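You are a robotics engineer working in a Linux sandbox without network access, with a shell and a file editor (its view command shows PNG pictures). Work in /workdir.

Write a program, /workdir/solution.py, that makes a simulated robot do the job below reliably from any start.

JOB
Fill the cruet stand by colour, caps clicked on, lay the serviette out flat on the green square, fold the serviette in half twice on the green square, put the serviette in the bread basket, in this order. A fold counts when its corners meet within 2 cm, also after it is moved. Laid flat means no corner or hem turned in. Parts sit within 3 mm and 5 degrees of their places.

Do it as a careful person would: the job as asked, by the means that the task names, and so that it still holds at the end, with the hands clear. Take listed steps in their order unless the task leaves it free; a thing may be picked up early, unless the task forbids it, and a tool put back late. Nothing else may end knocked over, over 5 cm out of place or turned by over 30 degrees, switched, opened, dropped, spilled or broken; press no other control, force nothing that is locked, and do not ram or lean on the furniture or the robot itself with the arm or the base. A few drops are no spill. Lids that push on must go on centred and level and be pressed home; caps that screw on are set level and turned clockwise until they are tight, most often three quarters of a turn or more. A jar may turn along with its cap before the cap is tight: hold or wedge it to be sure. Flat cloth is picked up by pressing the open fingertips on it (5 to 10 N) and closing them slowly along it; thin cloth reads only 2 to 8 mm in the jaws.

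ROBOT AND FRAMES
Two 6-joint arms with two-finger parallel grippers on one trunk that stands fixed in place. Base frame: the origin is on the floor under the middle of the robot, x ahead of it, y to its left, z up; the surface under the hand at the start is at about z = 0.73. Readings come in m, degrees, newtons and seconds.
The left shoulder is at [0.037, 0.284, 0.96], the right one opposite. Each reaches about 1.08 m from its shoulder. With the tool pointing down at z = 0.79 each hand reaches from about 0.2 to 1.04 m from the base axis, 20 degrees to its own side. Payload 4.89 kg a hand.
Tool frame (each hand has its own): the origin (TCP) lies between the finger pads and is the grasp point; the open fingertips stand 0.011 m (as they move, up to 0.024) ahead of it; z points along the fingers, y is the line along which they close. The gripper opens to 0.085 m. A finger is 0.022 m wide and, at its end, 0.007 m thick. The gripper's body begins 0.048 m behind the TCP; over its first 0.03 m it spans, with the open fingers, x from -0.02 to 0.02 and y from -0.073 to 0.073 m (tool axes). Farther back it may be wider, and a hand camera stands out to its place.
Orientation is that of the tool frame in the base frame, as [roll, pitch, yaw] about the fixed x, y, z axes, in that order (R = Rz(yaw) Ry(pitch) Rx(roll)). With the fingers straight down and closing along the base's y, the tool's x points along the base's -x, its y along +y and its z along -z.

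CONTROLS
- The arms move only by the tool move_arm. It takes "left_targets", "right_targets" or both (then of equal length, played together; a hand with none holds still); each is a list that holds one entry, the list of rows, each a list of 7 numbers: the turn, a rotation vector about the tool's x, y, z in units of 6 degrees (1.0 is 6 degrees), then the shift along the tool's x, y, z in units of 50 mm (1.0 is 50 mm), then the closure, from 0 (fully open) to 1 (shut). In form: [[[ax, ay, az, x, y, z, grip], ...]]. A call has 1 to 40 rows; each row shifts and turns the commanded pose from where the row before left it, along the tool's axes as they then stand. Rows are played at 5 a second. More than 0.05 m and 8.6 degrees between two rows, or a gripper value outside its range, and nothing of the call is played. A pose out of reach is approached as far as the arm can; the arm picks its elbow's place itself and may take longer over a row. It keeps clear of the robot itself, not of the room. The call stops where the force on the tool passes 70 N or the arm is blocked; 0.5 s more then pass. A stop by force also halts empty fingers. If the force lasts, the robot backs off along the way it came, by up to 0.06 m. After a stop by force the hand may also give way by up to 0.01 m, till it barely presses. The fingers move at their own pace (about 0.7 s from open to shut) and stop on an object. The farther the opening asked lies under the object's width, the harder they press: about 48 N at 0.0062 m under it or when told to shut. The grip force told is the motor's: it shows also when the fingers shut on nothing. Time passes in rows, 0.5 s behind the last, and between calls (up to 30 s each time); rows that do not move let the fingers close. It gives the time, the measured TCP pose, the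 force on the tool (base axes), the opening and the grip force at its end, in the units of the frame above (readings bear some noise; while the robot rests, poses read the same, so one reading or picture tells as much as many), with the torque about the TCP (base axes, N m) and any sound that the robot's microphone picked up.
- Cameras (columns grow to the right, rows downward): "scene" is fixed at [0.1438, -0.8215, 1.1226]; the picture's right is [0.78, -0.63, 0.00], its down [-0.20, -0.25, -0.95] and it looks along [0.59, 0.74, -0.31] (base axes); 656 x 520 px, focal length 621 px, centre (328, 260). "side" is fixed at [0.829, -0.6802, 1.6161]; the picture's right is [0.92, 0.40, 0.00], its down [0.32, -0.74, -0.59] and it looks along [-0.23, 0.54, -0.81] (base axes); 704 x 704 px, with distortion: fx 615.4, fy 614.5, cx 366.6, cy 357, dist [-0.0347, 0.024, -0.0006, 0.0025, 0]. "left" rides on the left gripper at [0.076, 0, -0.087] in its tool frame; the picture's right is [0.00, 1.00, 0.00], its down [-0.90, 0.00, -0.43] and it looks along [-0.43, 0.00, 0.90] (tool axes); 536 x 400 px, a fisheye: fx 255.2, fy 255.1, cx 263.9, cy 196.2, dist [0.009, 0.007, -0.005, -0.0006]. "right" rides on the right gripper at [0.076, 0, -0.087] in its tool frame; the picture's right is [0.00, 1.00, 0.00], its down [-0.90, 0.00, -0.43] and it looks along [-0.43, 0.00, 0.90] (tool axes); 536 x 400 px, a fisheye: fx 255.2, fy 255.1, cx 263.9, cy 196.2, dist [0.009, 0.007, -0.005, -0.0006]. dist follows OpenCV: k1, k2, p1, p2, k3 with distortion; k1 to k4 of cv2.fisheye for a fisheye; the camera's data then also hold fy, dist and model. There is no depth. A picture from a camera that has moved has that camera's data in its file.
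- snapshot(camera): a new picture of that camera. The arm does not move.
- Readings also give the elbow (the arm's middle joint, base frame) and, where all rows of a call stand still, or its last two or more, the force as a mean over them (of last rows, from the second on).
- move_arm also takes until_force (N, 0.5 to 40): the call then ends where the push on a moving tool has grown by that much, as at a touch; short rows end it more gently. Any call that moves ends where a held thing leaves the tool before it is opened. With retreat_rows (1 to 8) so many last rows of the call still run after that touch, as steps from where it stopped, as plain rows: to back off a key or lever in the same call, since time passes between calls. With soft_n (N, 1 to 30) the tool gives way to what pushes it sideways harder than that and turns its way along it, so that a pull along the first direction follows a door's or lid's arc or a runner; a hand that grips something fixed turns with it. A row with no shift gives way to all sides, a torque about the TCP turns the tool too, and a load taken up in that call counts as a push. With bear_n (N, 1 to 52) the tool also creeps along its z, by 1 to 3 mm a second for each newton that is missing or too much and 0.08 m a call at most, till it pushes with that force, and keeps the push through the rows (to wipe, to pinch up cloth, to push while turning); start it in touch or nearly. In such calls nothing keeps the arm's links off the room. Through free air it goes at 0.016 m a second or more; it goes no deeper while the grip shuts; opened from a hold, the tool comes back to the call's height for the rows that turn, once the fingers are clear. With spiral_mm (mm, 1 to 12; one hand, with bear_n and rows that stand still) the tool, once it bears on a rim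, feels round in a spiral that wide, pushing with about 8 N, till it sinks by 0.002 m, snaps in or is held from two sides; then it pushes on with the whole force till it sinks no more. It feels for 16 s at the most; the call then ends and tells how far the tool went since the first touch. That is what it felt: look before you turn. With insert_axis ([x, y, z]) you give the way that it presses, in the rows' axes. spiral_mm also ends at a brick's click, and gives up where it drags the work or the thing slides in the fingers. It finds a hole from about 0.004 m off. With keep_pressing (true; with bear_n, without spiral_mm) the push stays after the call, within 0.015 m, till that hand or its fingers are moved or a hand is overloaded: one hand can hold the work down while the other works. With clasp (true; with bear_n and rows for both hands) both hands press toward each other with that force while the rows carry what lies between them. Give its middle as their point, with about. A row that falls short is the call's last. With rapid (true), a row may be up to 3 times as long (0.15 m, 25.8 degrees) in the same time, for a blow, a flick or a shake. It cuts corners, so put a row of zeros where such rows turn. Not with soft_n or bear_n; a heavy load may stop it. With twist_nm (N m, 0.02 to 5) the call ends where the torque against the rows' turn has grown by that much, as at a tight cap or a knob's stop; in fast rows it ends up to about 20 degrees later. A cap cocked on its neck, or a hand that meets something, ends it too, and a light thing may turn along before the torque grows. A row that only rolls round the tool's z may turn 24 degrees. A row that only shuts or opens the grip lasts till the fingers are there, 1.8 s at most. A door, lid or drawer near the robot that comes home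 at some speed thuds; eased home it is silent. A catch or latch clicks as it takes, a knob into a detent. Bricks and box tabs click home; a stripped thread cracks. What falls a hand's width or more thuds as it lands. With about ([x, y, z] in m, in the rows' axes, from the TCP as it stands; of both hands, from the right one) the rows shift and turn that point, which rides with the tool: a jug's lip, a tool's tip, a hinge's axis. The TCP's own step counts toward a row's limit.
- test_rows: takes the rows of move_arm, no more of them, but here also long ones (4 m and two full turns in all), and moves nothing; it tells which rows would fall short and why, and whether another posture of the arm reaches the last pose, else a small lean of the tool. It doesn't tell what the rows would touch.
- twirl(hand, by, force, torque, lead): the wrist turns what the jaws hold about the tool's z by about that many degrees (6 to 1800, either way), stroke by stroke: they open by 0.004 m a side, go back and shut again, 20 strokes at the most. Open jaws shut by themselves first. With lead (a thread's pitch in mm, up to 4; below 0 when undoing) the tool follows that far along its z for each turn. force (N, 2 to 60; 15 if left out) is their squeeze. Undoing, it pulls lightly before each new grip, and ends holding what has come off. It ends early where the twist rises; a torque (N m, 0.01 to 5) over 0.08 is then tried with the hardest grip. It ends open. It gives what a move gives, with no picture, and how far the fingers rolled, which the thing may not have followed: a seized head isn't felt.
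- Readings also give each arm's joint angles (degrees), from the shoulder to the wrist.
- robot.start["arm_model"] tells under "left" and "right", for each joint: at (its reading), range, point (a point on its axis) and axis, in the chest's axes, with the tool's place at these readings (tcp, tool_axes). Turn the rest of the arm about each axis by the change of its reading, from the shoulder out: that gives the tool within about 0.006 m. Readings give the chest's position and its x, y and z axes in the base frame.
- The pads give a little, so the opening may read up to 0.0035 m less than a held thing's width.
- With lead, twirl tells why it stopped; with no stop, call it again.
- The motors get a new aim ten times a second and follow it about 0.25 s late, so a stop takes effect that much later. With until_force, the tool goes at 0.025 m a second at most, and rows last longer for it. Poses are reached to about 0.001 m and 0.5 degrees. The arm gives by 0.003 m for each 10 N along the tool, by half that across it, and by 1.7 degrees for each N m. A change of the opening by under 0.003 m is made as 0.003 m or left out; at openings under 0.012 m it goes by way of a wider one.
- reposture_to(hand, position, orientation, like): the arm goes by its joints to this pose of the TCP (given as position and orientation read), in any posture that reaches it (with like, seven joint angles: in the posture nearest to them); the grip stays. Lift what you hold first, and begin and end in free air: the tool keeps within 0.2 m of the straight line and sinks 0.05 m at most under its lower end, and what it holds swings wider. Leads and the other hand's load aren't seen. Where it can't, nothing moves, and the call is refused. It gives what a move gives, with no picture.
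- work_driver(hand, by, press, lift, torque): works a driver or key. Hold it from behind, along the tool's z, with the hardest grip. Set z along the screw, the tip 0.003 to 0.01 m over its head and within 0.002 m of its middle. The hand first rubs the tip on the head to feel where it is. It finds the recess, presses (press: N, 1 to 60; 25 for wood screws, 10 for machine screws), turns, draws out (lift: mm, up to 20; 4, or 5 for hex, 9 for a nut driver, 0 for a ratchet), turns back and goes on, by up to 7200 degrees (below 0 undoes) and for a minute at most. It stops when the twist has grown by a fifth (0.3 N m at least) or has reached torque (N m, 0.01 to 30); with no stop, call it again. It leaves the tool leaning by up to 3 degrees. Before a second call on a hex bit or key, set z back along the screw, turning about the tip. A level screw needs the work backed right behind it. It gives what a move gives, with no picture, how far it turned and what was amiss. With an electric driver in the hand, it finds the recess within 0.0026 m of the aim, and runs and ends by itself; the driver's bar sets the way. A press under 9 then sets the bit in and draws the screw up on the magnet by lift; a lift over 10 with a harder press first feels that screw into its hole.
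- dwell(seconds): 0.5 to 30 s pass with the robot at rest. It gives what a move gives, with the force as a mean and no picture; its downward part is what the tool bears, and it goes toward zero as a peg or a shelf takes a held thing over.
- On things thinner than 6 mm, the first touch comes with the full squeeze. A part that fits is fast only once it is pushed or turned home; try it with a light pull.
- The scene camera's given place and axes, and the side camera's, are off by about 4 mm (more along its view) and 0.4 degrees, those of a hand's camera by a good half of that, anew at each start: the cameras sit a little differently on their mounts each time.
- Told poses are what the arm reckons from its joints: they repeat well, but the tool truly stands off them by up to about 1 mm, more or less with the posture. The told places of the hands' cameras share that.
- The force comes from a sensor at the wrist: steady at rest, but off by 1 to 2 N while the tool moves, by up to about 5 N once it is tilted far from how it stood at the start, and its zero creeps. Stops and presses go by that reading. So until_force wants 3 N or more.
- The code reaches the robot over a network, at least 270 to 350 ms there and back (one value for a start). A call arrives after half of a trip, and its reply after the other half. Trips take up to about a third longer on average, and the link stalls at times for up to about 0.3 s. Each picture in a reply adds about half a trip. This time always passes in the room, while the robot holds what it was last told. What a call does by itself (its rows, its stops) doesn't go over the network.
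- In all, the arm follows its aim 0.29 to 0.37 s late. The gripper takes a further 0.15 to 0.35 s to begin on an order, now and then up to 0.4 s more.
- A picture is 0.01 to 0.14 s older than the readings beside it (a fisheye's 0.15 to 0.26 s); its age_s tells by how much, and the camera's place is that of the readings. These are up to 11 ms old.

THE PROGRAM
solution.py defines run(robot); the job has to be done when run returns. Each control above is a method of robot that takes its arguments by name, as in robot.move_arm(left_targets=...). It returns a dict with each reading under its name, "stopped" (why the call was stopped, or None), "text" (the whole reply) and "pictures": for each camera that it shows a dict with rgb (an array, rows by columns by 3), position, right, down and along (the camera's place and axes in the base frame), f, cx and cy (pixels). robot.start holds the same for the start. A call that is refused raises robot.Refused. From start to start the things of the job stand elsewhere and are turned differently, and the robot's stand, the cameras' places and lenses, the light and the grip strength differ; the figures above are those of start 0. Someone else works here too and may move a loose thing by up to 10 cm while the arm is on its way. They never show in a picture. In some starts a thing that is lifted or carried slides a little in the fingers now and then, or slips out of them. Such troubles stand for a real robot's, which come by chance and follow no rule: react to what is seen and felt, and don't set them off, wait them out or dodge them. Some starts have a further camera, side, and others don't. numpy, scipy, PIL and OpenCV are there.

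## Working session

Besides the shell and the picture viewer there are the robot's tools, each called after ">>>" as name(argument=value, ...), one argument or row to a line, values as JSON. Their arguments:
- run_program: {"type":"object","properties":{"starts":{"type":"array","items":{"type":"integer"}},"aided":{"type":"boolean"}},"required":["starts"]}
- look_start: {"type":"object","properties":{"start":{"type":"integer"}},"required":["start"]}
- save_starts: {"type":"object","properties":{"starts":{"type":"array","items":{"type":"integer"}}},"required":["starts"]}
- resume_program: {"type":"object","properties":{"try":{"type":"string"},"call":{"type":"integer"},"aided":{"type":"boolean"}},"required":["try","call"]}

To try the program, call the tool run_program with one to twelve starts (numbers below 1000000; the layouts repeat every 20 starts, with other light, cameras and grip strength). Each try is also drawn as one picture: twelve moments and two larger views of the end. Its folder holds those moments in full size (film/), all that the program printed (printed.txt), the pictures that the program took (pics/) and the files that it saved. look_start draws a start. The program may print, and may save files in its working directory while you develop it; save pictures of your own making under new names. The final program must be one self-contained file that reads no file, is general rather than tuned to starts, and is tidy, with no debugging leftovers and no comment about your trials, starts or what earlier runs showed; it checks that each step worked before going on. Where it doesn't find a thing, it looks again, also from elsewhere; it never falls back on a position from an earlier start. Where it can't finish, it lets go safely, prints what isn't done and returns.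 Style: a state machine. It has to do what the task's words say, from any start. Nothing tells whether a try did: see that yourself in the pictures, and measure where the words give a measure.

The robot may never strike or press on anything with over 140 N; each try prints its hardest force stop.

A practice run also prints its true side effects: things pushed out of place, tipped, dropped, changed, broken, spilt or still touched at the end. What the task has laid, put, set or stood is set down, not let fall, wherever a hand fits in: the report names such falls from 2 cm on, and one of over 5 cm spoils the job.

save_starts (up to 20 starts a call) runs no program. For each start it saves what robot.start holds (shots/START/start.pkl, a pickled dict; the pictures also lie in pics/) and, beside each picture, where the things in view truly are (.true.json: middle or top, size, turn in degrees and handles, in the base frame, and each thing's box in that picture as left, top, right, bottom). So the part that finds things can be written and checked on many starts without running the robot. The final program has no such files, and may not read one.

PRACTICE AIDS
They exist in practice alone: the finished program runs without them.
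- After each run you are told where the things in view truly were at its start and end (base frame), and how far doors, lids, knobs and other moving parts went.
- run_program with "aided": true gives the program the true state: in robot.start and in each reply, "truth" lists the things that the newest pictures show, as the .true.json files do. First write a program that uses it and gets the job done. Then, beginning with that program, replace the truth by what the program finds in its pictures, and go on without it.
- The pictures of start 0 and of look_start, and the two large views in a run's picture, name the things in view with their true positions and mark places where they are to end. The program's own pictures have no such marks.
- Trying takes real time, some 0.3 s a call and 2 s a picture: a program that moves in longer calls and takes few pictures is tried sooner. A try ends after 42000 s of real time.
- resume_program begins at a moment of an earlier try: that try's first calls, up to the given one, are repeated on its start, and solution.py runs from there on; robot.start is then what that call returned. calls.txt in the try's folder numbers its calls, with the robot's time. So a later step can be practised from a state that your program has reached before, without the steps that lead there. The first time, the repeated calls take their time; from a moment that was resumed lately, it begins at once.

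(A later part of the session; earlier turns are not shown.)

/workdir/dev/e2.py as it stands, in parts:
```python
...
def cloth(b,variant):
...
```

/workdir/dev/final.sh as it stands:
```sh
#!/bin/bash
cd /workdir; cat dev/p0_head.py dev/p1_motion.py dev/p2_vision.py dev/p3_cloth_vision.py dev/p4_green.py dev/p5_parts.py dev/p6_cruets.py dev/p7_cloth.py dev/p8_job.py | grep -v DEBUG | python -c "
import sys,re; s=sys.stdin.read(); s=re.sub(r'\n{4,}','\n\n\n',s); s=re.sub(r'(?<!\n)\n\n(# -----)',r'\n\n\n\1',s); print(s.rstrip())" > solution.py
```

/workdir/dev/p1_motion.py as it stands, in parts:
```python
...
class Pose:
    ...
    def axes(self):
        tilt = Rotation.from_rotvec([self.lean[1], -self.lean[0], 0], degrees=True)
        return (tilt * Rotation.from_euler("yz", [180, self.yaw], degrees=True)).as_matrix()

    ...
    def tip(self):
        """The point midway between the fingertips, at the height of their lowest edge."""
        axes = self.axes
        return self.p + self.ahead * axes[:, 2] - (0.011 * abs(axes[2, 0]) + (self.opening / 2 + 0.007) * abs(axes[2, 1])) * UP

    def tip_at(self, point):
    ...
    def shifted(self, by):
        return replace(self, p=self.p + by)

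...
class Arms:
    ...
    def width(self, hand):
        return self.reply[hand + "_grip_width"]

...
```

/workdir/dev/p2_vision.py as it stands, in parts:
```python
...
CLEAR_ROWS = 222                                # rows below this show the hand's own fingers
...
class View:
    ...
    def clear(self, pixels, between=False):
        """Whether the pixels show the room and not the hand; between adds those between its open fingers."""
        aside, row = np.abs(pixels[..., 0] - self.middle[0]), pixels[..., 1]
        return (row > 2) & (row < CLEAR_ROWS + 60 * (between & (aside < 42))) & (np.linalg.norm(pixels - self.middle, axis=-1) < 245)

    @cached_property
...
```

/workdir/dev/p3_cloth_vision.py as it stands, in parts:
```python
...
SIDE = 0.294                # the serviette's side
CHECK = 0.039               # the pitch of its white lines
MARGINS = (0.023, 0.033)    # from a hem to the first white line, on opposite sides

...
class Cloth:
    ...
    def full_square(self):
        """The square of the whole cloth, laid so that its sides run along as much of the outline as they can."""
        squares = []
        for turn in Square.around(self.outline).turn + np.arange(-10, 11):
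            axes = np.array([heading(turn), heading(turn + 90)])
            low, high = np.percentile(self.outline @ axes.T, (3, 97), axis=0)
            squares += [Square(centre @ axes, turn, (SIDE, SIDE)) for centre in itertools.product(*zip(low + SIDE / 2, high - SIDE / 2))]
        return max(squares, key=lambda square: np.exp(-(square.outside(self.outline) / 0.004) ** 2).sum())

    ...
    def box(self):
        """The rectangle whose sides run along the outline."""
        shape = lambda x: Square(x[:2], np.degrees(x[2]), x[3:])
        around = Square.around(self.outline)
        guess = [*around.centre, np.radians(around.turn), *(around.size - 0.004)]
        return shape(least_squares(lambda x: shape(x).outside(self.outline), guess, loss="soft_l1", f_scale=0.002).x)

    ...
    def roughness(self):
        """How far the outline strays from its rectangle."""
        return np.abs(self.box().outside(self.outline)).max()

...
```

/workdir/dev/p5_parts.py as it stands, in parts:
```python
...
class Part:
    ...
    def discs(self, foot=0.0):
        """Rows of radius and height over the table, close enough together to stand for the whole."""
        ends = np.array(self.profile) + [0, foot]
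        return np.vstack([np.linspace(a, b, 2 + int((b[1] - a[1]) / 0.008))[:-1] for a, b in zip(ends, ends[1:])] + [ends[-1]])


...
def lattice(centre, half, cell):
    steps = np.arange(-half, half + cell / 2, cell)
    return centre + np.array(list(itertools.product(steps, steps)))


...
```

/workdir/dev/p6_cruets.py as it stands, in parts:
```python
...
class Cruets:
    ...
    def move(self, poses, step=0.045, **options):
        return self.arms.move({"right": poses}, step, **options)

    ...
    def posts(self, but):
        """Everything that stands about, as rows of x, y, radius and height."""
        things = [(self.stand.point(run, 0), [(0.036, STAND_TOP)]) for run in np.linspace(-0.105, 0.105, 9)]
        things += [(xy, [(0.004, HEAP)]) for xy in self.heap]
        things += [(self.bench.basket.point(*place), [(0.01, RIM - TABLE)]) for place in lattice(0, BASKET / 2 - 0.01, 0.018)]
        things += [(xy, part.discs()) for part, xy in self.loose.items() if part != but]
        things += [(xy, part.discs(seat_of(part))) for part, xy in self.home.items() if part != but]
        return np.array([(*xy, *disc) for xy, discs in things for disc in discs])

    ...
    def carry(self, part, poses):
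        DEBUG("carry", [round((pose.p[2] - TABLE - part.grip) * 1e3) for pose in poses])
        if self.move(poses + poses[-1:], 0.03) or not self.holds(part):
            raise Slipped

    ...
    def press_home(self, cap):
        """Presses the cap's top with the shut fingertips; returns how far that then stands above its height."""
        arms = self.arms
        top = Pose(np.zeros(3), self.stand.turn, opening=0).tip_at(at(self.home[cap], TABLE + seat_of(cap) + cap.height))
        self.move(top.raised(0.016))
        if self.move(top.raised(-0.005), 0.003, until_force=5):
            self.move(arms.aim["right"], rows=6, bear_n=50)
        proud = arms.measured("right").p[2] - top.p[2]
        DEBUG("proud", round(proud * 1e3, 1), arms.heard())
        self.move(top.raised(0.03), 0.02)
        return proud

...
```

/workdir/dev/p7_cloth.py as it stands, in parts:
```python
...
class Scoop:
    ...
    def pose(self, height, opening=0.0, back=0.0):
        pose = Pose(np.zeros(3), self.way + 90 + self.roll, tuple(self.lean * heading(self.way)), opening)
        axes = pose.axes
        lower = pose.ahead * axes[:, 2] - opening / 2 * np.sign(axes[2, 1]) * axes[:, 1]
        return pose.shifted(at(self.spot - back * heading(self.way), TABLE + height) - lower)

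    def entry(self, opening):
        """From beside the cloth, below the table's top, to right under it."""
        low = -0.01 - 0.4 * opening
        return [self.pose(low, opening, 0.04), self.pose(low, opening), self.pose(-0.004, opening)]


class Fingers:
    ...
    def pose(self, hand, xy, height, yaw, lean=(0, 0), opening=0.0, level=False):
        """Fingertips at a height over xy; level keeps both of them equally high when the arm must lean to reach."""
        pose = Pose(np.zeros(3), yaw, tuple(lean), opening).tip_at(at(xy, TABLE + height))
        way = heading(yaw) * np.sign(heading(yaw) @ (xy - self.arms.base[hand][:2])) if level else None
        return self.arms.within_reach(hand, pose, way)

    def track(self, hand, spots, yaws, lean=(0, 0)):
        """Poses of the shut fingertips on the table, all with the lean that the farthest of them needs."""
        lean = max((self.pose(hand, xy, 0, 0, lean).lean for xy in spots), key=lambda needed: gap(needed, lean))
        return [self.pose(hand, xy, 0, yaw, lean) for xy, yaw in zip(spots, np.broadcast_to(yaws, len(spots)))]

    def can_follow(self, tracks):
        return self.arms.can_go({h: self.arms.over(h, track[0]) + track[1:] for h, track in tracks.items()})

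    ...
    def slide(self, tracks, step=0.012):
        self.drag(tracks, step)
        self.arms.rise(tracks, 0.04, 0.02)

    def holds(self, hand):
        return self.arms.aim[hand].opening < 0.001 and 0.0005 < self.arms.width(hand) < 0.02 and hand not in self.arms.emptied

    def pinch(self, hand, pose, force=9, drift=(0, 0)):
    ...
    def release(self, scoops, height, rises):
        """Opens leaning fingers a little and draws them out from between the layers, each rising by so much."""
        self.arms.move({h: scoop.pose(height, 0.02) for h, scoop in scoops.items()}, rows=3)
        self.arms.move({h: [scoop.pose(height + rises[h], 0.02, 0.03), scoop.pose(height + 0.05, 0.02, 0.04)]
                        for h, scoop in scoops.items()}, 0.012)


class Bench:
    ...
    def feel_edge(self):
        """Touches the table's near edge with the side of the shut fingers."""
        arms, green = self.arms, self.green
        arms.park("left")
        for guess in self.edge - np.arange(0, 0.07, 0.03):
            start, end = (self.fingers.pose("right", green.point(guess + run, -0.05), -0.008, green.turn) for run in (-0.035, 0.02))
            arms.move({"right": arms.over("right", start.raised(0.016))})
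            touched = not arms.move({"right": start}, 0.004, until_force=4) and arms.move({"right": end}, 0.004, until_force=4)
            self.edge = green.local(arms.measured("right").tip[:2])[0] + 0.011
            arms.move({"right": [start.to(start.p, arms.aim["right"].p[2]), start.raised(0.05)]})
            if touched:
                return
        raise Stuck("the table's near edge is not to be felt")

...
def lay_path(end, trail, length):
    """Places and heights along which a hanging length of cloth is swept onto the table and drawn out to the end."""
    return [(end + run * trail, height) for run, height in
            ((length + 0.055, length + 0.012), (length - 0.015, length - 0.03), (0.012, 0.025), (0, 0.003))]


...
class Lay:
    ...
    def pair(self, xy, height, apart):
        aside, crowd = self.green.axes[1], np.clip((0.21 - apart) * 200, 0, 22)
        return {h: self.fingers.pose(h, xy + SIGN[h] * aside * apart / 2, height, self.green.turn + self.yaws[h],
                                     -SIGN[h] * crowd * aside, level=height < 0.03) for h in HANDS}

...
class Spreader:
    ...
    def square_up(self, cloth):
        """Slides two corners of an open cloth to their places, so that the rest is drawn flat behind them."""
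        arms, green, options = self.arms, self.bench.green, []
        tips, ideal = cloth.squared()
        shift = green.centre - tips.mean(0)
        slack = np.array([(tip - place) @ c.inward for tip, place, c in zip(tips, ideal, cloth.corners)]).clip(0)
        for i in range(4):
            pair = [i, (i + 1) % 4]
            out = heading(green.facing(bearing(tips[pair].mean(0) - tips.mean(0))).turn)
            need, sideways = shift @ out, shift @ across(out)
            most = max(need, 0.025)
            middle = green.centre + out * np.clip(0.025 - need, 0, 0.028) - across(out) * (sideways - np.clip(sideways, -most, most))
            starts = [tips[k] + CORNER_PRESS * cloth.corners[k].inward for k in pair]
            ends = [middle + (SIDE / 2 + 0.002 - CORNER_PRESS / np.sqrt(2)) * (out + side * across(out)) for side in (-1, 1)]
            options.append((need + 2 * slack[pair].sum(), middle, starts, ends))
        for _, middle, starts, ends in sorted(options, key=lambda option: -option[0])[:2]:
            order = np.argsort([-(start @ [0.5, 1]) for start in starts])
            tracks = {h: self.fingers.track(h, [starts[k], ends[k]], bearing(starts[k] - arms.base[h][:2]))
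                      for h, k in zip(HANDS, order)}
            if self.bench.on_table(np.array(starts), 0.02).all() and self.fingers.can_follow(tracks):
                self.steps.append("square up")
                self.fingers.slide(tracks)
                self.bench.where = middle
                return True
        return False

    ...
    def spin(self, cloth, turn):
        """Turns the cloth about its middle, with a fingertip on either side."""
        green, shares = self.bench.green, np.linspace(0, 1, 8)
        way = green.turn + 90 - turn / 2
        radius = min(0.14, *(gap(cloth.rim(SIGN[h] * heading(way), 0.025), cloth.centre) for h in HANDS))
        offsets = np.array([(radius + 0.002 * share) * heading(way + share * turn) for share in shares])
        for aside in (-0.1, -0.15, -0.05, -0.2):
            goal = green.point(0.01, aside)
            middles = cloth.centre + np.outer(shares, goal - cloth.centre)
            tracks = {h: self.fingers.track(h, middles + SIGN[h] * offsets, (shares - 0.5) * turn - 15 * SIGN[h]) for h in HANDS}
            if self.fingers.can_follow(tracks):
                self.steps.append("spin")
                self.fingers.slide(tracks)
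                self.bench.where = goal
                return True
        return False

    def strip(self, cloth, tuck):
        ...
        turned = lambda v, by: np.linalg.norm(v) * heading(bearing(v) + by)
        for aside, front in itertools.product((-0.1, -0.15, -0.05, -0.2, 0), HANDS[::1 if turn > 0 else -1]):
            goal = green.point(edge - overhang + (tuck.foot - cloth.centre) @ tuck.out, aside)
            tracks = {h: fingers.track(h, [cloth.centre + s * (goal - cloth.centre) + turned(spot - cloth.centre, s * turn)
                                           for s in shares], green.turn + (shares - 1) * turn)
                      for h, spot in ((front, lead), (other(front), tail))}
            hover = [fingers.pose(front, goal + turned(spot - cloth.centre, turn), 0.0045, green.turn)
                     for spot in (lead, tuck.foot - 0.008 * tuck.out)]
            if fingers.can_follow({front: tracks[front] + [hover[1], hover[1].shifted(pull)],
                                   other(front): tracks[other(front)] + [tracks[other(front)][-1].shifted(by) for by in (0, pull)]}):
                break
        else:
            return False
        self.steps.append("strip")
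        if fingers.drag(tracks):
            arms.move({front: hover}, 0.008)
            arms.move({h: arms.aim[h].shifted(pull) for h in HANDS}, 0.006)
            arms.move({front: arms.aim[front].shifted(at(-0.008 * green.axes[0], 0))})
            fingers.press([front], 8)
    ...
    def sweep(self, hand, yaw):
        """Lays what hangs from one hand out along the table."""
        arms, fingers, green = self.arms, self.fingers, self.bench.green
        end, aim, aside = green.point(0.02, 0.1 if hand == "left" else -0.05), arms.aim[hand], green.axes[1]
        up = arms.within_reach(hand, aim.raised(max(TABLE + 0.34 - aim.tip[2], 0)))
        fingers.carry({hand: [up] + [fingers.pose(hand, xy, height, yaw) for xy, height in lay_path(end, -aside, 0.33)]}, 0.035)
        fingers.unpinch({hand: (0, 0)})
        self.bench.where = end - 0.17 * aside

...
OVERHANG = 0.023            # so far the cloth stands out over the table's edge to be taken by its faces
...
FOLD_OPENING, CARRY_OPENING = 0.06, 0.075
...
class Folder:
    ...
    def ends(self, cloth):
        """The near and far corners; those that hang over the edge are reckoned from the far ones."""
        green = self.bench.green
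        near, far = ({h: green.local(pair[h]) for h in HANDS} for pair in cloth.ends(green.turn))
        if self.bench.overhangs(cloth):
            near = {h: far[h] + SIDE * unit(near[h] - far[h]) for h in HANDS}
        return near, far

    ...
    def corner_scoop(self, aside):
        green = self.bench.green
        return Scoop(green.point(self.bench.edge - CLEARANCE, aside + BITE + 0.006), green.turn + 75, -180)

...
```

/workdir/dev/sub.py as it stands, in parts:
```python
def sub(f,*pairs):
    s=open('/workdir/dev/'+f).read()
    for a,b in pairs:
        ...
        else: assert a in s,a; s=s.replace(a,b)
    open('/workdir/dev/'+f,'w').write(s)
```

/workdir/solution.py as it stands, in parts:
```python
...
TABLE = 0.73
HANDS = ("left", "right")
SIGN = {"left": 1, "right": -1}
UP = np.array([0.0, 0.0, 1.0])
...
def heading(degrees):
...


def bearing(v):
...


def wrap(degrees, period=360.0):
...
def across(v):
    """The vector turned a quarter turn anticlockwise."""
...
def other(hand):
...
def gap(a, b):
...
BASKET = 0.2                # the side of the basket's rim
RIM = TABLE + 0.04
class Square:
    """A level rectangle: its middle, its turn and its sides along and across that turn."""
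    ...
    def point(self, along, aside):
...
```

```bash
cd /workdir; sed -n 1700,2124p solution.py
```

```text
                drifts[hand] = -SIGN[hand] * beyond * across(corner.inward) * PINCH / 2
                yaws[hand] = yaw + flip
            for aside in (0, -0.07, -0.14, -0.21):
                lay = Lay(self.fingers, bench.green, bench.green.point(0.02 * beyond, aside), beyond, yaws)
                pinched = {h: grips[h].spread(0).shifted(at(drifts[h], -0.005)) for h in HANDS}
                lift, down = lay.lift(pinched), lay.down(SIDE - 0.04)
                legs = {h: arms.over(h, grips[h].raised(-0.01))[1:] + [pinched[h]] + lift[h] + down[h] for h in HANDS}
                if all(arms.reaches(h, pose) for h in HANDS for pose in legs[h]) and arms.can_go(legs):
                    return grips, drifts, lay
        return None

    def lift_and_lay(self, grips, drifts, lay):
        """Lifts the cloth by two corners, draws their hem taut and lays it down with the rest trailing out behind."""
        self.steps.append("lift")
        arms, fingers = self.arms, self.fingers
        if not fingers.approach(grips):
            return
        for hand in HANDS:
            fingers.pinch(hand, grips[hand], drift=drifts[hand])
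        fingers.carry(lay.lift({h: arms.aim[h] for h in HANDS}), 0.035)
        arms.move(lay.top(SIDE - 0.02), 0.005, until_force=3)
        if not all(map(fingers.holds, HANDS)):
            raise Slipped
        fingers.carry(lay.down(gap(arms.measured("left").tip, arms.measured("right").tip) - 0.005), 0.03)
        fingers.unpinch({h: 0.025 * unit(SIGN[h] * lay.green.axes[1] - lay.trail) for h in HANDS})
        self.bench.where = lay.centre

    def set_down(self):
        """After a slip, lays down whatever the hands still hold and takes them clear."""
        self.steps.append("slip")
        arms, fingers = self.arms, self.fingers
        shut = [h for h in HANDS if arms.aim[h].opening < 0.001]
        low = [h for h in shut if arms.measured(h).tip[2] < TABLE + 0.02 and np.linalg.norm(arms.aim[h].lean) < 45]
        keepers = [h for h in shut if h not in low and fingers.holds(h)][:1]
        if low:
            fingers.unpinch({h: (0, 0) for h in low})
        for hand in HANDS:
            if hand not in keepers:
                arms.move({hand: arms.aim[hand].spread(PINCH).raised(0.03)})
                if keepers:
                    arms.park(hand)
        for hand in keepers:
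            try:
                self.sweep(hand, float(np.clip(arms.aim[hand].yaw, -90, 90)))
            except Slipped:
                arms.move({hand: arms.aim[hand].spread(PINCH)})


# ---------------------------------------------------------------- folding the serviette

OVERHANG = 0.023            # so far the cloth stands out over the table's edge to be taken by its faces
CLEARANCE = 0.016           # from the table's edge to the middle of a fingertip that passes it
BITE = 0.021                # how far in from the cloth's side the fingertips take it
FOLD_OPENING, CARRY_OPENING = 0.06, 0.075
SLANTS = ((12, 12, 15), (12, 20, 15), (12, 12, 7), (6, 20, 15))     # left and right hand at the edge, right hand at the end


class Turnover:
    """The way of a hand that takes a near corner at the table's edge and turns it over onto the far one.

    crease is the side on which the cloth is already folded: 1 left, -1 right, 0 none."""

    def __init__(self, bench, hand, near, far, crease, slants):
        side, green = SIGN[hand], bench.green
        beyond, inward, high = (-0.009, 0.003, 0.072) if crease else (-0.003, 0.005, 0.06)
        start = np.array([bench.edge - CLEARANCE, near[1] - side * BITE])
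        end = far + (start - near) * [-1, 1] + [beyond, 0.004 * crease - side * inward]
        first, last = (slants[0], 15) if hand == "left" else slants[1:]

        def scoop(share):
            turned = np.clip((share - 0.05) / 0.85, 0, 1)
            way = green.turn - side * (90 - first + turned * (first + last))
            return Scoop(green.point(*(start + share * (end - start))), way, side * 180 * turned, 52 - 2 * turned)

        run, self.low, self.rise = end[0] - start[0], 0.013, 0.024 if crease == side else 0.012
        self.first, self.last = scoop(0), scoop(1)
        self.arc = [self.first.pose(self.low, back=-0.003)] + [scoop(share).pose(height) for share, height in (
            (0.05, 0.028), (high / run, high), (0.5, high), (1 - 0.8 * (high - self.low) / run, high), (1, self.low))]


class Folder:
    """Folds the flat cloth from the table's edge and carries it to the basket; places are in the green square's axes."""

    def __init__(self, bench):
        self.bench, self.arms, self.fingers = bench, bench.arms, bench.fingers
        self.lanes = {}
        self.loose = 0.0        # the bearing from the folded cloth's middle to its loose hems or corners
        self.size = SIDE / 2    # the side of the cloth when folded twice

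    def ends(self, cloth):
        """The near and far corners; those that hang over the edge are reckoned from the far ones."""
        green = self.bench.green
        near, far = ({h: green.local(pair[h]) for h in HANDS} for pair in cloth.ends(green.turn))
        if self.bench.overhangs(cloth):
            near = {h: far[h] + SIDE * unit(near[h] - far[h]) for h in HANDS}
        return near, far

    def plan_fold(self, near, far, layers):
        crease = 0 if layers == 1 else 1 if self.loose < 45 else -1
        for slants in SLANTS:
            turns = {h: Turnover(self.bench, h, near[h], far[h], crease, slants) for h in HANDS}
            if self.fingers.can_follow({h: turn.first.entry(FOLD_OPENING) + turn.arc for h, turn in turns.items()}):
                return turns
        return None

    def lane(self, layers):
        """Where across the green square both arms can best fold a cloth of so many layers."""
        if layers not in self.lanes:
            green, half = self.bench.green, SIDE / 2 / layers
            room = green.size[1] / 2 - half - 0.008
            lanes = np.linspace(-room, room, 7 * layers)
            ideal = lambda lane: [{h: np.array([self.bench.edge - OVERHANG + run, lane + SIGN[h] * half]) for h in HANDS}
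                                  for run in (0, SIDE)]
            good = [lane for lane in lanes if self.plan_fold(*ideal(lane), layers)]
            if not good:
                raise Stuck("the arms can't reach round the table's edge")
            self.lanes[layers] = np.mean(good)
        return self.lanes[layers]

    def slide_end(self, pair, outward, along, aside, inset):
        """Presses the cloth just inside a pair of corners and draws that end out to a place."""
        green, line = self.bench.green, pair["left"] - pair["right"]
        half = np.linalg.norm(line) / 2 - 0.02
        crowd = np.clip((0.2 - 2 * half) * 200, 0, 20)
        tracks = {}
        for h in HANDS:
            start = pair[h] + outward * inset * across(unit(line)) - SIGN[h] * 0.02 * unit(line)
            spots = [green.point(*start), green.point(along - outward * inset, aside + SIGN[h] * half)]
            tracks[h] = self.fingers.track(h, spots, green.turn, -SIGN[h] * crowd * green.axes[1])
        self.fingers.slide(tracks)
        self.bench.where = green.point(along - outward * SIDE / 2, aside)

    def to_edge(self, cloth, layers):
        self.slide_end(self.ends(cloth)[0], -1, self.bench.edge - OVERHANG, self.lane(layers), 0.04)

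    def draw_back(self, cloth):
        far = self.ends(cloth)[1]
        self.slide_end(far, 1, SIDE / 2 - 0.01, (far["left"][1] + far["right"][1]) / 2, 0.025)

    def hangs_well(self, cloth, layers):
        """Whether the cloth lies square to the table's edge and stands out over it as it should."""
        near, far = self.ends(cloth)
        return (cloth.roughness() < 0.014 and all(abs(gap(*pair.values()) - SIDE / layers) < 0.014 for pair in (near, far))
                and all(abs(self.bench.edge - near[h][0] - OVERHANG) < 0.009 and abs(near[h][1] - far[h][1]) < 0.02 for h in HANDS))

    def fold(self, cloth, layers):
        """Takes both near corners by their faces and lays them on the far ones."""
        arms, fingers = self.arms, self.fingers
        near, far = self.ends(cloth)
        turns = self.plan_fold(near, far, layers)
        if not turns:
            raise Slipped
        firsts, arcs = {h: turn.first for h, turn in turns.items()}, {h: turn.arc for h, turn in turns.items()}
        fingers.scoop(firsts, FOLD_OPENING)
        try:
            fingers.carry({h: arc[:2] for h, arc in arcs.items()}, 0.015)
            fingers.carry({h: arc[2:] for h, arc in arcs.items()}, 0.022)
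        except Slipped:
            gone = int(np.argmin([np.linalg.norm(pose.p - arms.aim["left"].p) for pose in arcs["left"]]))
            if gone < len(arcs["left"]) - 1:
                arms.move({h: arcs[h][:max(gone, 1)][::-1] + [firsts[h].pose(0.001)] for h in HANDS}, 0.022)
                fingers.unscoop(firsts, FOLD_OPENING)
                raise
        arms.move({h: arc[-1] for h, arc in arcs.items()}, 0.01)
        fingers.release({h: turn.last for h, turn in turns.items()}, turns["left"].low, {h: turn.rise for h, turn in turns.items()})
        self.loose = 0.0 if layers == 1 else self.loose / 2
        self.bench.where = self.bench.green.point(*(far["left"] + far["right"]) / 2 - [SIDE / 4, 0])

    def askew(self, cloth):
        """The turn that would bring the halved cloth's loose hems to the right or, if they are near it, to the left."""
        box = cloth.box()
        self.loose = wrap(self.loose + wrap(box.turn + 90 * np.argmin(box.size) - self.bench.green.turn - self.loose, 180))
        turn = wrap(-90 - self.loose)
        return turn if abs(turn) < 120 else wrap(turn, 180)

    def turn_half(self, cloth):
        """Turns the halved cloth end on to the robot, with a fingertip near each of the two corners that lead."""
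        green, turn = self.bench.green, 0.85 * self.askew(cloth)
        box = cloth.box().facing(green.turn + self.loose)
        arm = (box.size / 2 - 0.022) * [-np.sign(turn), 1] @ box.axes
        arm = arm * np.sign(arm @ heading(green.turn + 90 - turn / 2))
        shares = np.linspace(0, 1, 8)
        offsets = np.array([(np.linalg.norm(arm) + 0.0015 * share) * heading(bearing(arm) + share * turn) for share in shares])
        for aside in self.lane(2) - np.arange(0, 0.16, 0.05):
            goal = green.point(-0.04, aside)
            middles = box.centre + np.outer(shares, goal - box.centre)
            tracks = {h: self.fingers.track(h, middles + SIGN[h] * offsets, -30 - 15 * SIGN[h] + (shares - 1) * turn) for h in HANDS}
            if self.fingers.can_follow(tracks):
                self.fingers.slide(tracks)
                self.loose, self.bench.where = self.loose + turn, goal
                return
        raise Stuck("the arms can't turn the folded serviette")

    def quarter(self, cloth):
        """The square of the cloth that is folded twice, described so that its loose corners are near right."""
        green, box = self.bench.green, cloth.box()
        if self.bench.overhangs(cloth):
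            box = box.facing(green.turn)
            box = Square(box.point((box.size[0] - self.size) / 2, 0), box.turn, (self.size, box.size[1]))
        box = box.facing(green.turn + self.loose + 135)
        self.loose = box.turn - green.turn - 135
        if not self.bench.overhangs(cloth):
            self.size = box.size[0]
        return box

    def keeps_shape(self, cloth):
        """Whether the cloth that was folded twice is still a square of its size."""
        return cloth.roughness() < 0.02 and np.abs(self.quarter(cloth).size - 0.152).max() < 0.018

    def corner_scoop(self, aside):
        green = self.bench.green
        return Scoop(green.point(self.bench.edge - CLEARANCE, aside + BITE + 0.006), green.turn + 75, -180)

    def corners_to_edge(self, cloth):
        """Turns and slides the folded cloth under the open fingers, so that its loose corners stand out over the edge."""
        green, box = self.bench.green, self.quarter(cloth)
        turn = 1.08 * np.clip(wrap(green.turn - box.turn), -95, 95)
        asides = green.local(box.centre)[1] + np.array([0, -0.03, 0.03, -0.06, 0.06, -0.1, 0.1])
        aside = next((a for a in asides if all(self.fingers.can_follow({"right": self.corner_scoop(a - SIDE / 4 + off).entry(CARRY_OPENING)})
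                                               for off in (-0.015, 0.015))), asides[0])
        goal = green.point(self.bench.edge - OVERHANG + self.size / 2, aside)
        pose = lambda xy, yaw: self.fingers.pose("left", xy, 0, green.turn + yaw, opening=FULL_OPEN, level=True)
        self.fingers.slide({"left": [pose(box.centre, -turn / 2), pose((box.centre + goal) / 2, turn / 2), pose(goal, turn / 2)]})
        self.loose, self.bench.where = self.loose + turn, goal

    def loose_corner(self, cloth):
        """The loose corners' place if they stand out over the edge as they should, else None."""
        green, box = self.bench.green, self.quarter(cloth)
        corner = green.local(box.point(*-box.size / 2))
        return corner if abs(wrap(box.turn - green.turn)) < 10 and abs(self.bench.edge - corner[0] - OVERHANG - 0.002) < 0.009 else None

    def into_basket(self, corner):
        """Takes all four corners at once and draws the cloth over the basket's rim, so that it lands flat."""
        bench, arms, fingers, green = self.bench, self.arms, self.fingers, self.bench.green
        grip = self.corner_scoop(corner[1])
        arms.park("left")
        fingers.scoop({"right": grip}, CARRY_OPENING)
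        lifted = lambda by, height: Scoop(grip.spot + by @ green.axes, green.turn + 70, -180, 48).pose(height)
        lookout = fingers.pose("right", bench.basket.point(0.06, 0.28), 0.25, green.turn - 15)
        fingers.carry({"right": [grip.pose(0.03), lifted((0.04, 0.03), 0.15), lifted((0.08, 0), 0.24), lookout]}, 0.03)
        seen = basket_in(bench.eyes.take("right"), bench.basket.centre)
        if seen and gap(seen.centre, bench.basket.centre) > 0.015:
            bench.basket = seen
        basket, bench.where = bench.basket, bench.basket.centre
        scoops = [(Scoop(basket.point(along, aside), basket.turn + way, -180, 48), height) for along, aside, way, height in (
            (0.087, 0.179, 70, 0.23), (0.062, 0.135, 70, 0.17), (0.017, 0.057, 85, 0.11), (-0.02, -0.008, 97, 0.063),
            (-0.041, -0.043, 100, 0.039))]
        poses = [scoop.pose(height) for scoop, height in scoops]
        fingers.carry({"right": poses[:1]}, 0.03)
        if arms.move({"right": poses[1:]}, 0.013) and np.linalg.norm(arms.aim["right"].p - poses[-1].p) > 0.02:
            raise Slipped
        fingers.release({"right": scoops[-1][0]}, scoops[-1][1], {"right": 0.012})


# ---------------------------------------------------------------- the job

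MOST_TRIES = 8
MOST_CLOTH_LOOKS = 75
CLOTH_STAGES = ((1, "laid flat on the green square"), (2, "folded once"), (4, "folded twice"), (np.inf, "in the basket"))


class Job:
    """The state machine: each state does one thing and returns the next state, or None at the end."""

    def __init__(self, robot):
        self.arms = Arms(robot)
        self.eyes = Eyes(self.arms)
        self.bench = Bench(self.arms, self.eyes)
        self.cruets, self.spreader, self.folder = Cruets(self.bench), Spreader(self.bench), Folder(self.bench)
        self.part = self.cloth = None
        self.looks = 0
        self.layers = 0         # 1 once the cloth lay flat on the green square, then 2 and 4

    def survey(self):
        self.bench.find_green()
        self.bench.feel_edge()
        return self.find_stand

    def find_stand(self):
        self.bench.find_basket()
        self.cruets.find_stand()
        return self.take_stock

    def take_stock(self):
        self.cruets.take_stock()
        return self.pick_part

    def pick_part(self):
        cruets = self.cruets
        if not cruets.missing():
            return self.check_stand
        self.part = cruets.missing()[0]
        if len(cruets.tried[self.part]) >= MOST_TRIES:
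            raise Stuck(f"the {self.part} won't go into its place")
        if self.part not in cruets.loose:
            return self.search_part
        return self.place_part if cruets.pick(self.part) else self.take_stock

    def search_part(self):
        lying = self.cruets.search(self.part)
        if lying:
            return self.turn_upright(1) if self.cruets.pick_lying(self.part, *lying) else self.take_stock
        if self.part not in self.cruets.loose:
            raise Stuck(f"the {self.part} is not to be seen on the table")
        return self.pick_part

    def turn_over(self):
        return self.turn_upright(2)

    def turn_upright(self, quarters):
        try:
            self.cruets.turn_upright(self.part, quarters)
        except Slipped:
            self.cruets.let_go(self.part)
            return self.take_stock
        return self.pick_part

    def place_part(self):
        try:
            if not self.cruets.place(self.part):
                return self.turn_over
        except Slipped:
            return self.put_back
        return self.press_cap if self.part.name == "cap" else self.pick_part

    def press_cap(self):
        if -0.004 < self.cruets.press_home(self.part) < 0.001:
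            return self.pick_part
        self.cruets.take_off(self.part)
        return self.put_back

    def put_back(self):
        self.cruets.put_back(self.part)
        return self.find_stand

    def check_stand(self):
        return self.pick_part if self.cruets.astray() else self.check_cloth

    def look_at_cloth(self):
        self.looks += 1
        if self.looks > MOST_CLOTH_LOOKS:
            raise Stuck("the serviette didn't come right")
        self.cloth = self.bench.look(CLOSE_HEIGHT if self.layers == 4 else LOOK_HEIGHT)
        return self.cloth

    def check_cloth(self):
        """Looks at the cloth and picks the step that it is ready for."""
        bench, folder, cloth = self.bench, self.folder, self.look_at_cloth()
        if self.layers == 2 and cloth.folded(4):
            self.layers = 4
            bench.find_basket()
        if self.layers == 4 and folder.keeps_shape(cloth):
            if bench.in_basket(cloth):
                return None
            if bench.hand_for(cloth.centre) == "left":
                return self.corners_to_edge if folder.loose_corner(cloth) is None else self.put_in_basket
        if self.layers in (1, 2) and cloth.folded(2):
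            self.layers = 2
            return self.turn_half if abs(folder.askew(cloth)) > 25 else self.bring_to_edge
        if cloth.flat(0.006 + 0.0006 * min(self.spreader.steps.count("square up"), 10)) and bench.on_green(cloth):
            self.layers = 1
            return self.bring_to_edge
        if self.layers:
            self.layers = 0
            self.spreader.start_afresh()
        return self.spread

    def spread(self):
        self.spreader.step(self.cloth)
        return self.check_cloth

    def turn_half(self):
        self.folder.turn_half(self.cloth)
        return self.check_cloth

    def bring_to_edge(self):
        self.folder.to_edge(self.cloth, self.layers)
        return self.fold if self.folder.hangs_well(self.look_at_cloth(), self.layers) else self.draw_back

    def draw_back(self):
        if self.bench.overhangs(self.cloth):
            self.folder.draw_back(self.cloth)
        return self.check_cloth

    def fold(self):
        try:
            self.folder.fold(self.cloth, self.layers)
        except Slipped:
            self.look_at_cloth()
            return self.draw_back
        return self.check_cloth

    def corners_to_edge(self):
        self.folder.corners_to_edge(self.cloth)
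        return self.check_cloth

    def put_in_basket(self):
        try:
            self.folder.into_basket(self.folder.loose_corner(self.cloth))
        except Slipped:
            self.spreader.set_down()
        return self.check_cloth

    def give_up(self, reason):
        """Sets down what the hands hold and tells what is left to do."""
        left = [f"the {part} is not in its place" for part in self.cruets.missing()]
        left += [f"the serviette is not {stage}" for layers, stage in CLOTH_STAGES if self.layers < layers]
        print(f"Stopped, as {reason}. Not done: {'; '.join(left)}.")
        if self.cruets.missing() and self.part in self.cruets.loose and self.cruets.holds(self.part):
            self.cruets.put_back(self.part)
        elif not self.cruets.missing() and any(map(self.bench.fingers.holds, HANDS)):
            self.spreader.set_down()


def run(robot):
    job = Job(robot)
    state = job.survey
    try:
        while state:
            state = state()
        print("Done: the stand is filled and the folded serviette lies in the basket.")
    except (Stuck, robot.Refused) as reason:
        job.give_up(reason)
    for hand in HANDS:
        job.arms.park(hand)
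```

```bash
cd /workdir/dev; cp ../solution.py /tmp/tidy_before.py; python - <<'E'
from sub import sub
sub('p3_cloth_vision.py',("CHECK = 0.039               # the pitch of its white lines\n",""),
("# from a hem to the first white line, on opposite sides","# from a hem to the first white line of its print, on opposite sides"),
("""            squares += [Square(centre @ axes, turn, (SIDE, SIDE)) for centre in itertools.product(*zip(low + SIDE / 2, high - SIDE / 2))]
""","""            centres = itertools.product(*zip(low + SIDE / 2, high - SIDE / 2))
            squares += [Square(centre @ axes, turn, (SIDE, SIDE)) for centre in centres]
"""))
sub('p1_motion.py',("""        return self.p + self.ahead * axes[:, 2] - (0.011 * abs(axes[2, 0]) + (self.opening / 2 + 0.007) * abs(axes[2, 1])) * UP
""","""        below = 0.011 * abs(axes[2, 0]) + (self.opening / 2 + 0.007) * abs(axes[2, 1])
        return self.p + self.ahead * axes[:, 2] - below * UP
"""))
sub('p2_vision.py',("""        return (row > 2) & (row < CLEAR_ROWS + 60 * (between & (aside < 42))) & (np.linalg.norm(pixels - self.middle, axis=-1) < 245)
""","""        last = CLEAR_ROWS + 60 * (between & (aside < 42))
        return (row > 2) & (row < last) & (np.linalg.norm(pixels - self.middle, axis=-1) < 245)
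"""))
sub('p5_parts.py',("""        return np.vstack([np.linspace(a, b, 2 + int((b[1] - a[1]) / 0.008))[:-1] for a, b in zip(ends, ends[1:])] + [ends[-1]])
""","""        runs = [np.linspace(a, b, 2 + int((b[1] - a[1]) / 0.008))[:-1] for a, b in zip(ends, ends[1:])]
        return np.vstack(runs + [ends[-1]])
"""))
sub('p6_cruets.py',("""        things += [(self.bench.basket.point(*place), [(0.01, RIM - TABLE)]) for place in lattice(0, BASKET / 2 - 0.01, 0.018)]
""","""        things += [(self.bench.basket.point(*place), [(0.01, RIM - TABLE)])
                   for place in lattice(0, BASKET / 2 - 0.01, 0.018)]
"""))
sub('p7_cloth.py',("""        return self.arms.aim[hand].opening < 0.001 and 0.0005 < self.arms.width(hand) < 0.02 and hand not in self.arms.emptied
""","""        arms = self.arms
        return arms.aim[hand].opening < 0.001 and 0.0005 < arms.width(hand) < 0.02 and hand not in arms.emptied
"""),
("""            start, end = (self.fingers.pose("right", green.point(guess + run, -0.05), -0.008, green.turn) for run in (-0.035, 0.02))
""","""            start, end = (self.fingers.pose("right", green.point(guess + run, -0.05), -0.008, green.turn)
                          for run in (-0.035, 0.02))
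"""),
("""            touched = not arms.move({"right": start}, 0.004, until_force=4) and arms.move({"right": end}, 0.004, until_force=4)
""","""            touched = (not arms.move({"right": start}, 0.004, until_force=4)
                       and arms.move({"right": end}, 0.004, until_force=4))
"""),
("""            middle = green.centre + out * np.clip(0.025 - need, 0, 0.028) - across(out) * (sideways - np.clip(sideways, -most, most))
""","""            left_over = sideways - np.clip(sideways, -most, most)
            middle = green.centre + out * np.clip(0.025 - need, 0, 0.028) - across(out) * left_over
"""),
("""            tracks = {h: self.fingers.track(h, middles + SIGN[h] * offsets, (shares - 0.5) * turn - 15 * SIGN[h]) for h in HANDS}
""","""            tracks = {h: self.fingers.track(h, middles + SIGN[h] * offsets, (shares - 0.5) * turn - 15 * SIGN[h])
                      for h in HANDS}
"""),
("""            if fingers.can_follow({front: tracks[front] + [hover[1], hover[1].shifted(pull)],
                                   other(front): tracks[other(front)] + [tracks[other(front)][-1].shifted(by) for by in (0, pull)]}):
""","""            lasts = {front: hover[1], other(front): tracks[other(front)][-1]}
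            if fingers.can_follow({h: tracks[h] + [last, last.shifted(pull)] for h, last in lasts.items()}):
"""),
("""        fingers.carry({hand: [up] + [fingers.pose(hand, xy, height, yaw) for xy, height in lay_path(end, -aside, 0.33)]}, 0.035)
""","""        down = [fingers.pose(hand, xy, height, yaw) for xy, height in lay_path(end, -aside, 0.33)]
        fingers.carry({hand: [up] + down}, 0.035)
"""),
("""        return (cloth.roughness() < 0.014 and all(abs(gap(*pair.values()) - SIDE / layers) < 0.014 for pair in (near, far))
                and all(abs(self.bench.edge - near[h][0] - OVERHANG) < 0.009 and abs(near[h][1] - far[h][1]) < 0.02 for h in HANDS))
""","""        return (cloth.roughness() < 0.014
                and all(abs(gap(*pair.values()) - SIDE / layers) < 0.014 for pair in (near, far))
                and all(abs(self.bench.edge - near[h][0] - OVERHANG) < 0.009 for h in HANDS)
                and all(abs(near[h][1] - far[h][1]) < 0.02 for h in HANDS))
"""),
("""        fingers.release({h: turn.last for h, turn in turns.items()}, turns["left"].low, {h: turn.rise for h, turn in turns.items()})
""","""        lasts, rises = {h: turn.last for h, turn in turns.items()}, {h: turn.rise for h, turn in turns.items()}
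        fingers.release(lasts, turns["left"].low, rises)
"""),
("""        offsets = np.array([(np.linalg.norm(arm) + 0.0015 * share) * heading(bearing(arm) + share * turn) for share in shares])
""","""        offsets = np.array([(np.linalg.norm(arm) + 0.0015 * s) * heading(bearing(arm) + s * turn) for s in shares])
"""),
("""            tracks = {h: self.fingers.track(h, middles + SIGN[h] * offsets, -30 - 15 * SIGN[h] + (shares - 1) * turn) for h in HANDS}
""","""            tracks = {h: self.fingers.track(h, middles + SIGN[h] * offsets, -30 - 15 * SIGN[h] + (shares - 1) * turn)
                      for h in HANDS}
"""),
("""        aside = next((a for a in asides if all(self.fingers.can_follow({"right": self.corner_scoop(a - SIDE / 4 + off).entry(CARRY_OPENING)})
                                               for off in (-0.015, 0.015))), asides[0])
""","""        reached = lambda corner: self.fingers.can_follow({"right": self.corner_scoop(corner).entry(CARRY_OPENING)})
        aside = next((a for a in asides if all(reached(a - SIDE / 4 + off) for off in (-0.015, 0.015))), asides[0])
"""),
("""        self.fingers.slide({"left": [pose(box.centre, -turn / 2), pose((box.centre + goal) / 2, turn / 2), pose(goal, turn / 2)]})
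""","""        halfway = (box.centre + goal) / 2
        self.fingers.slide({"left": [pose(box.centre, -turn / 2), pose(halfway, turn / 2), pose(goal, turn / 2)]})
"""),
("""        return corner if abs(wrap(box.turn - green.turn)) < 10 and abs(self.bench.edge - corner[0] - OVERHANG - 0.002) < 0.009 else None
""","""        square = abs(wrap(box.turn - green.turn)) < 10
        return corner if square and abs(self.bench.edge - corner[0] - OVERHANG - 0.002) < 0.009 else None
"""))
E
cd ..; grep -n "CHECK" dev/p[0-8]_*.py dev/lab7.py; dev/final.sh; awk 'length>125 {print FNR": "$0}' solution.py; wc -l solution.py; python -c "import solution; print('ok')"; diff /tmp/tidy_before.py solution.py | grep -c '^>' ; grep -n "truth\|DEBUG\|open(" solution.py
```

```text
2140 solution.py
ok
40
511:    def open(self):
```

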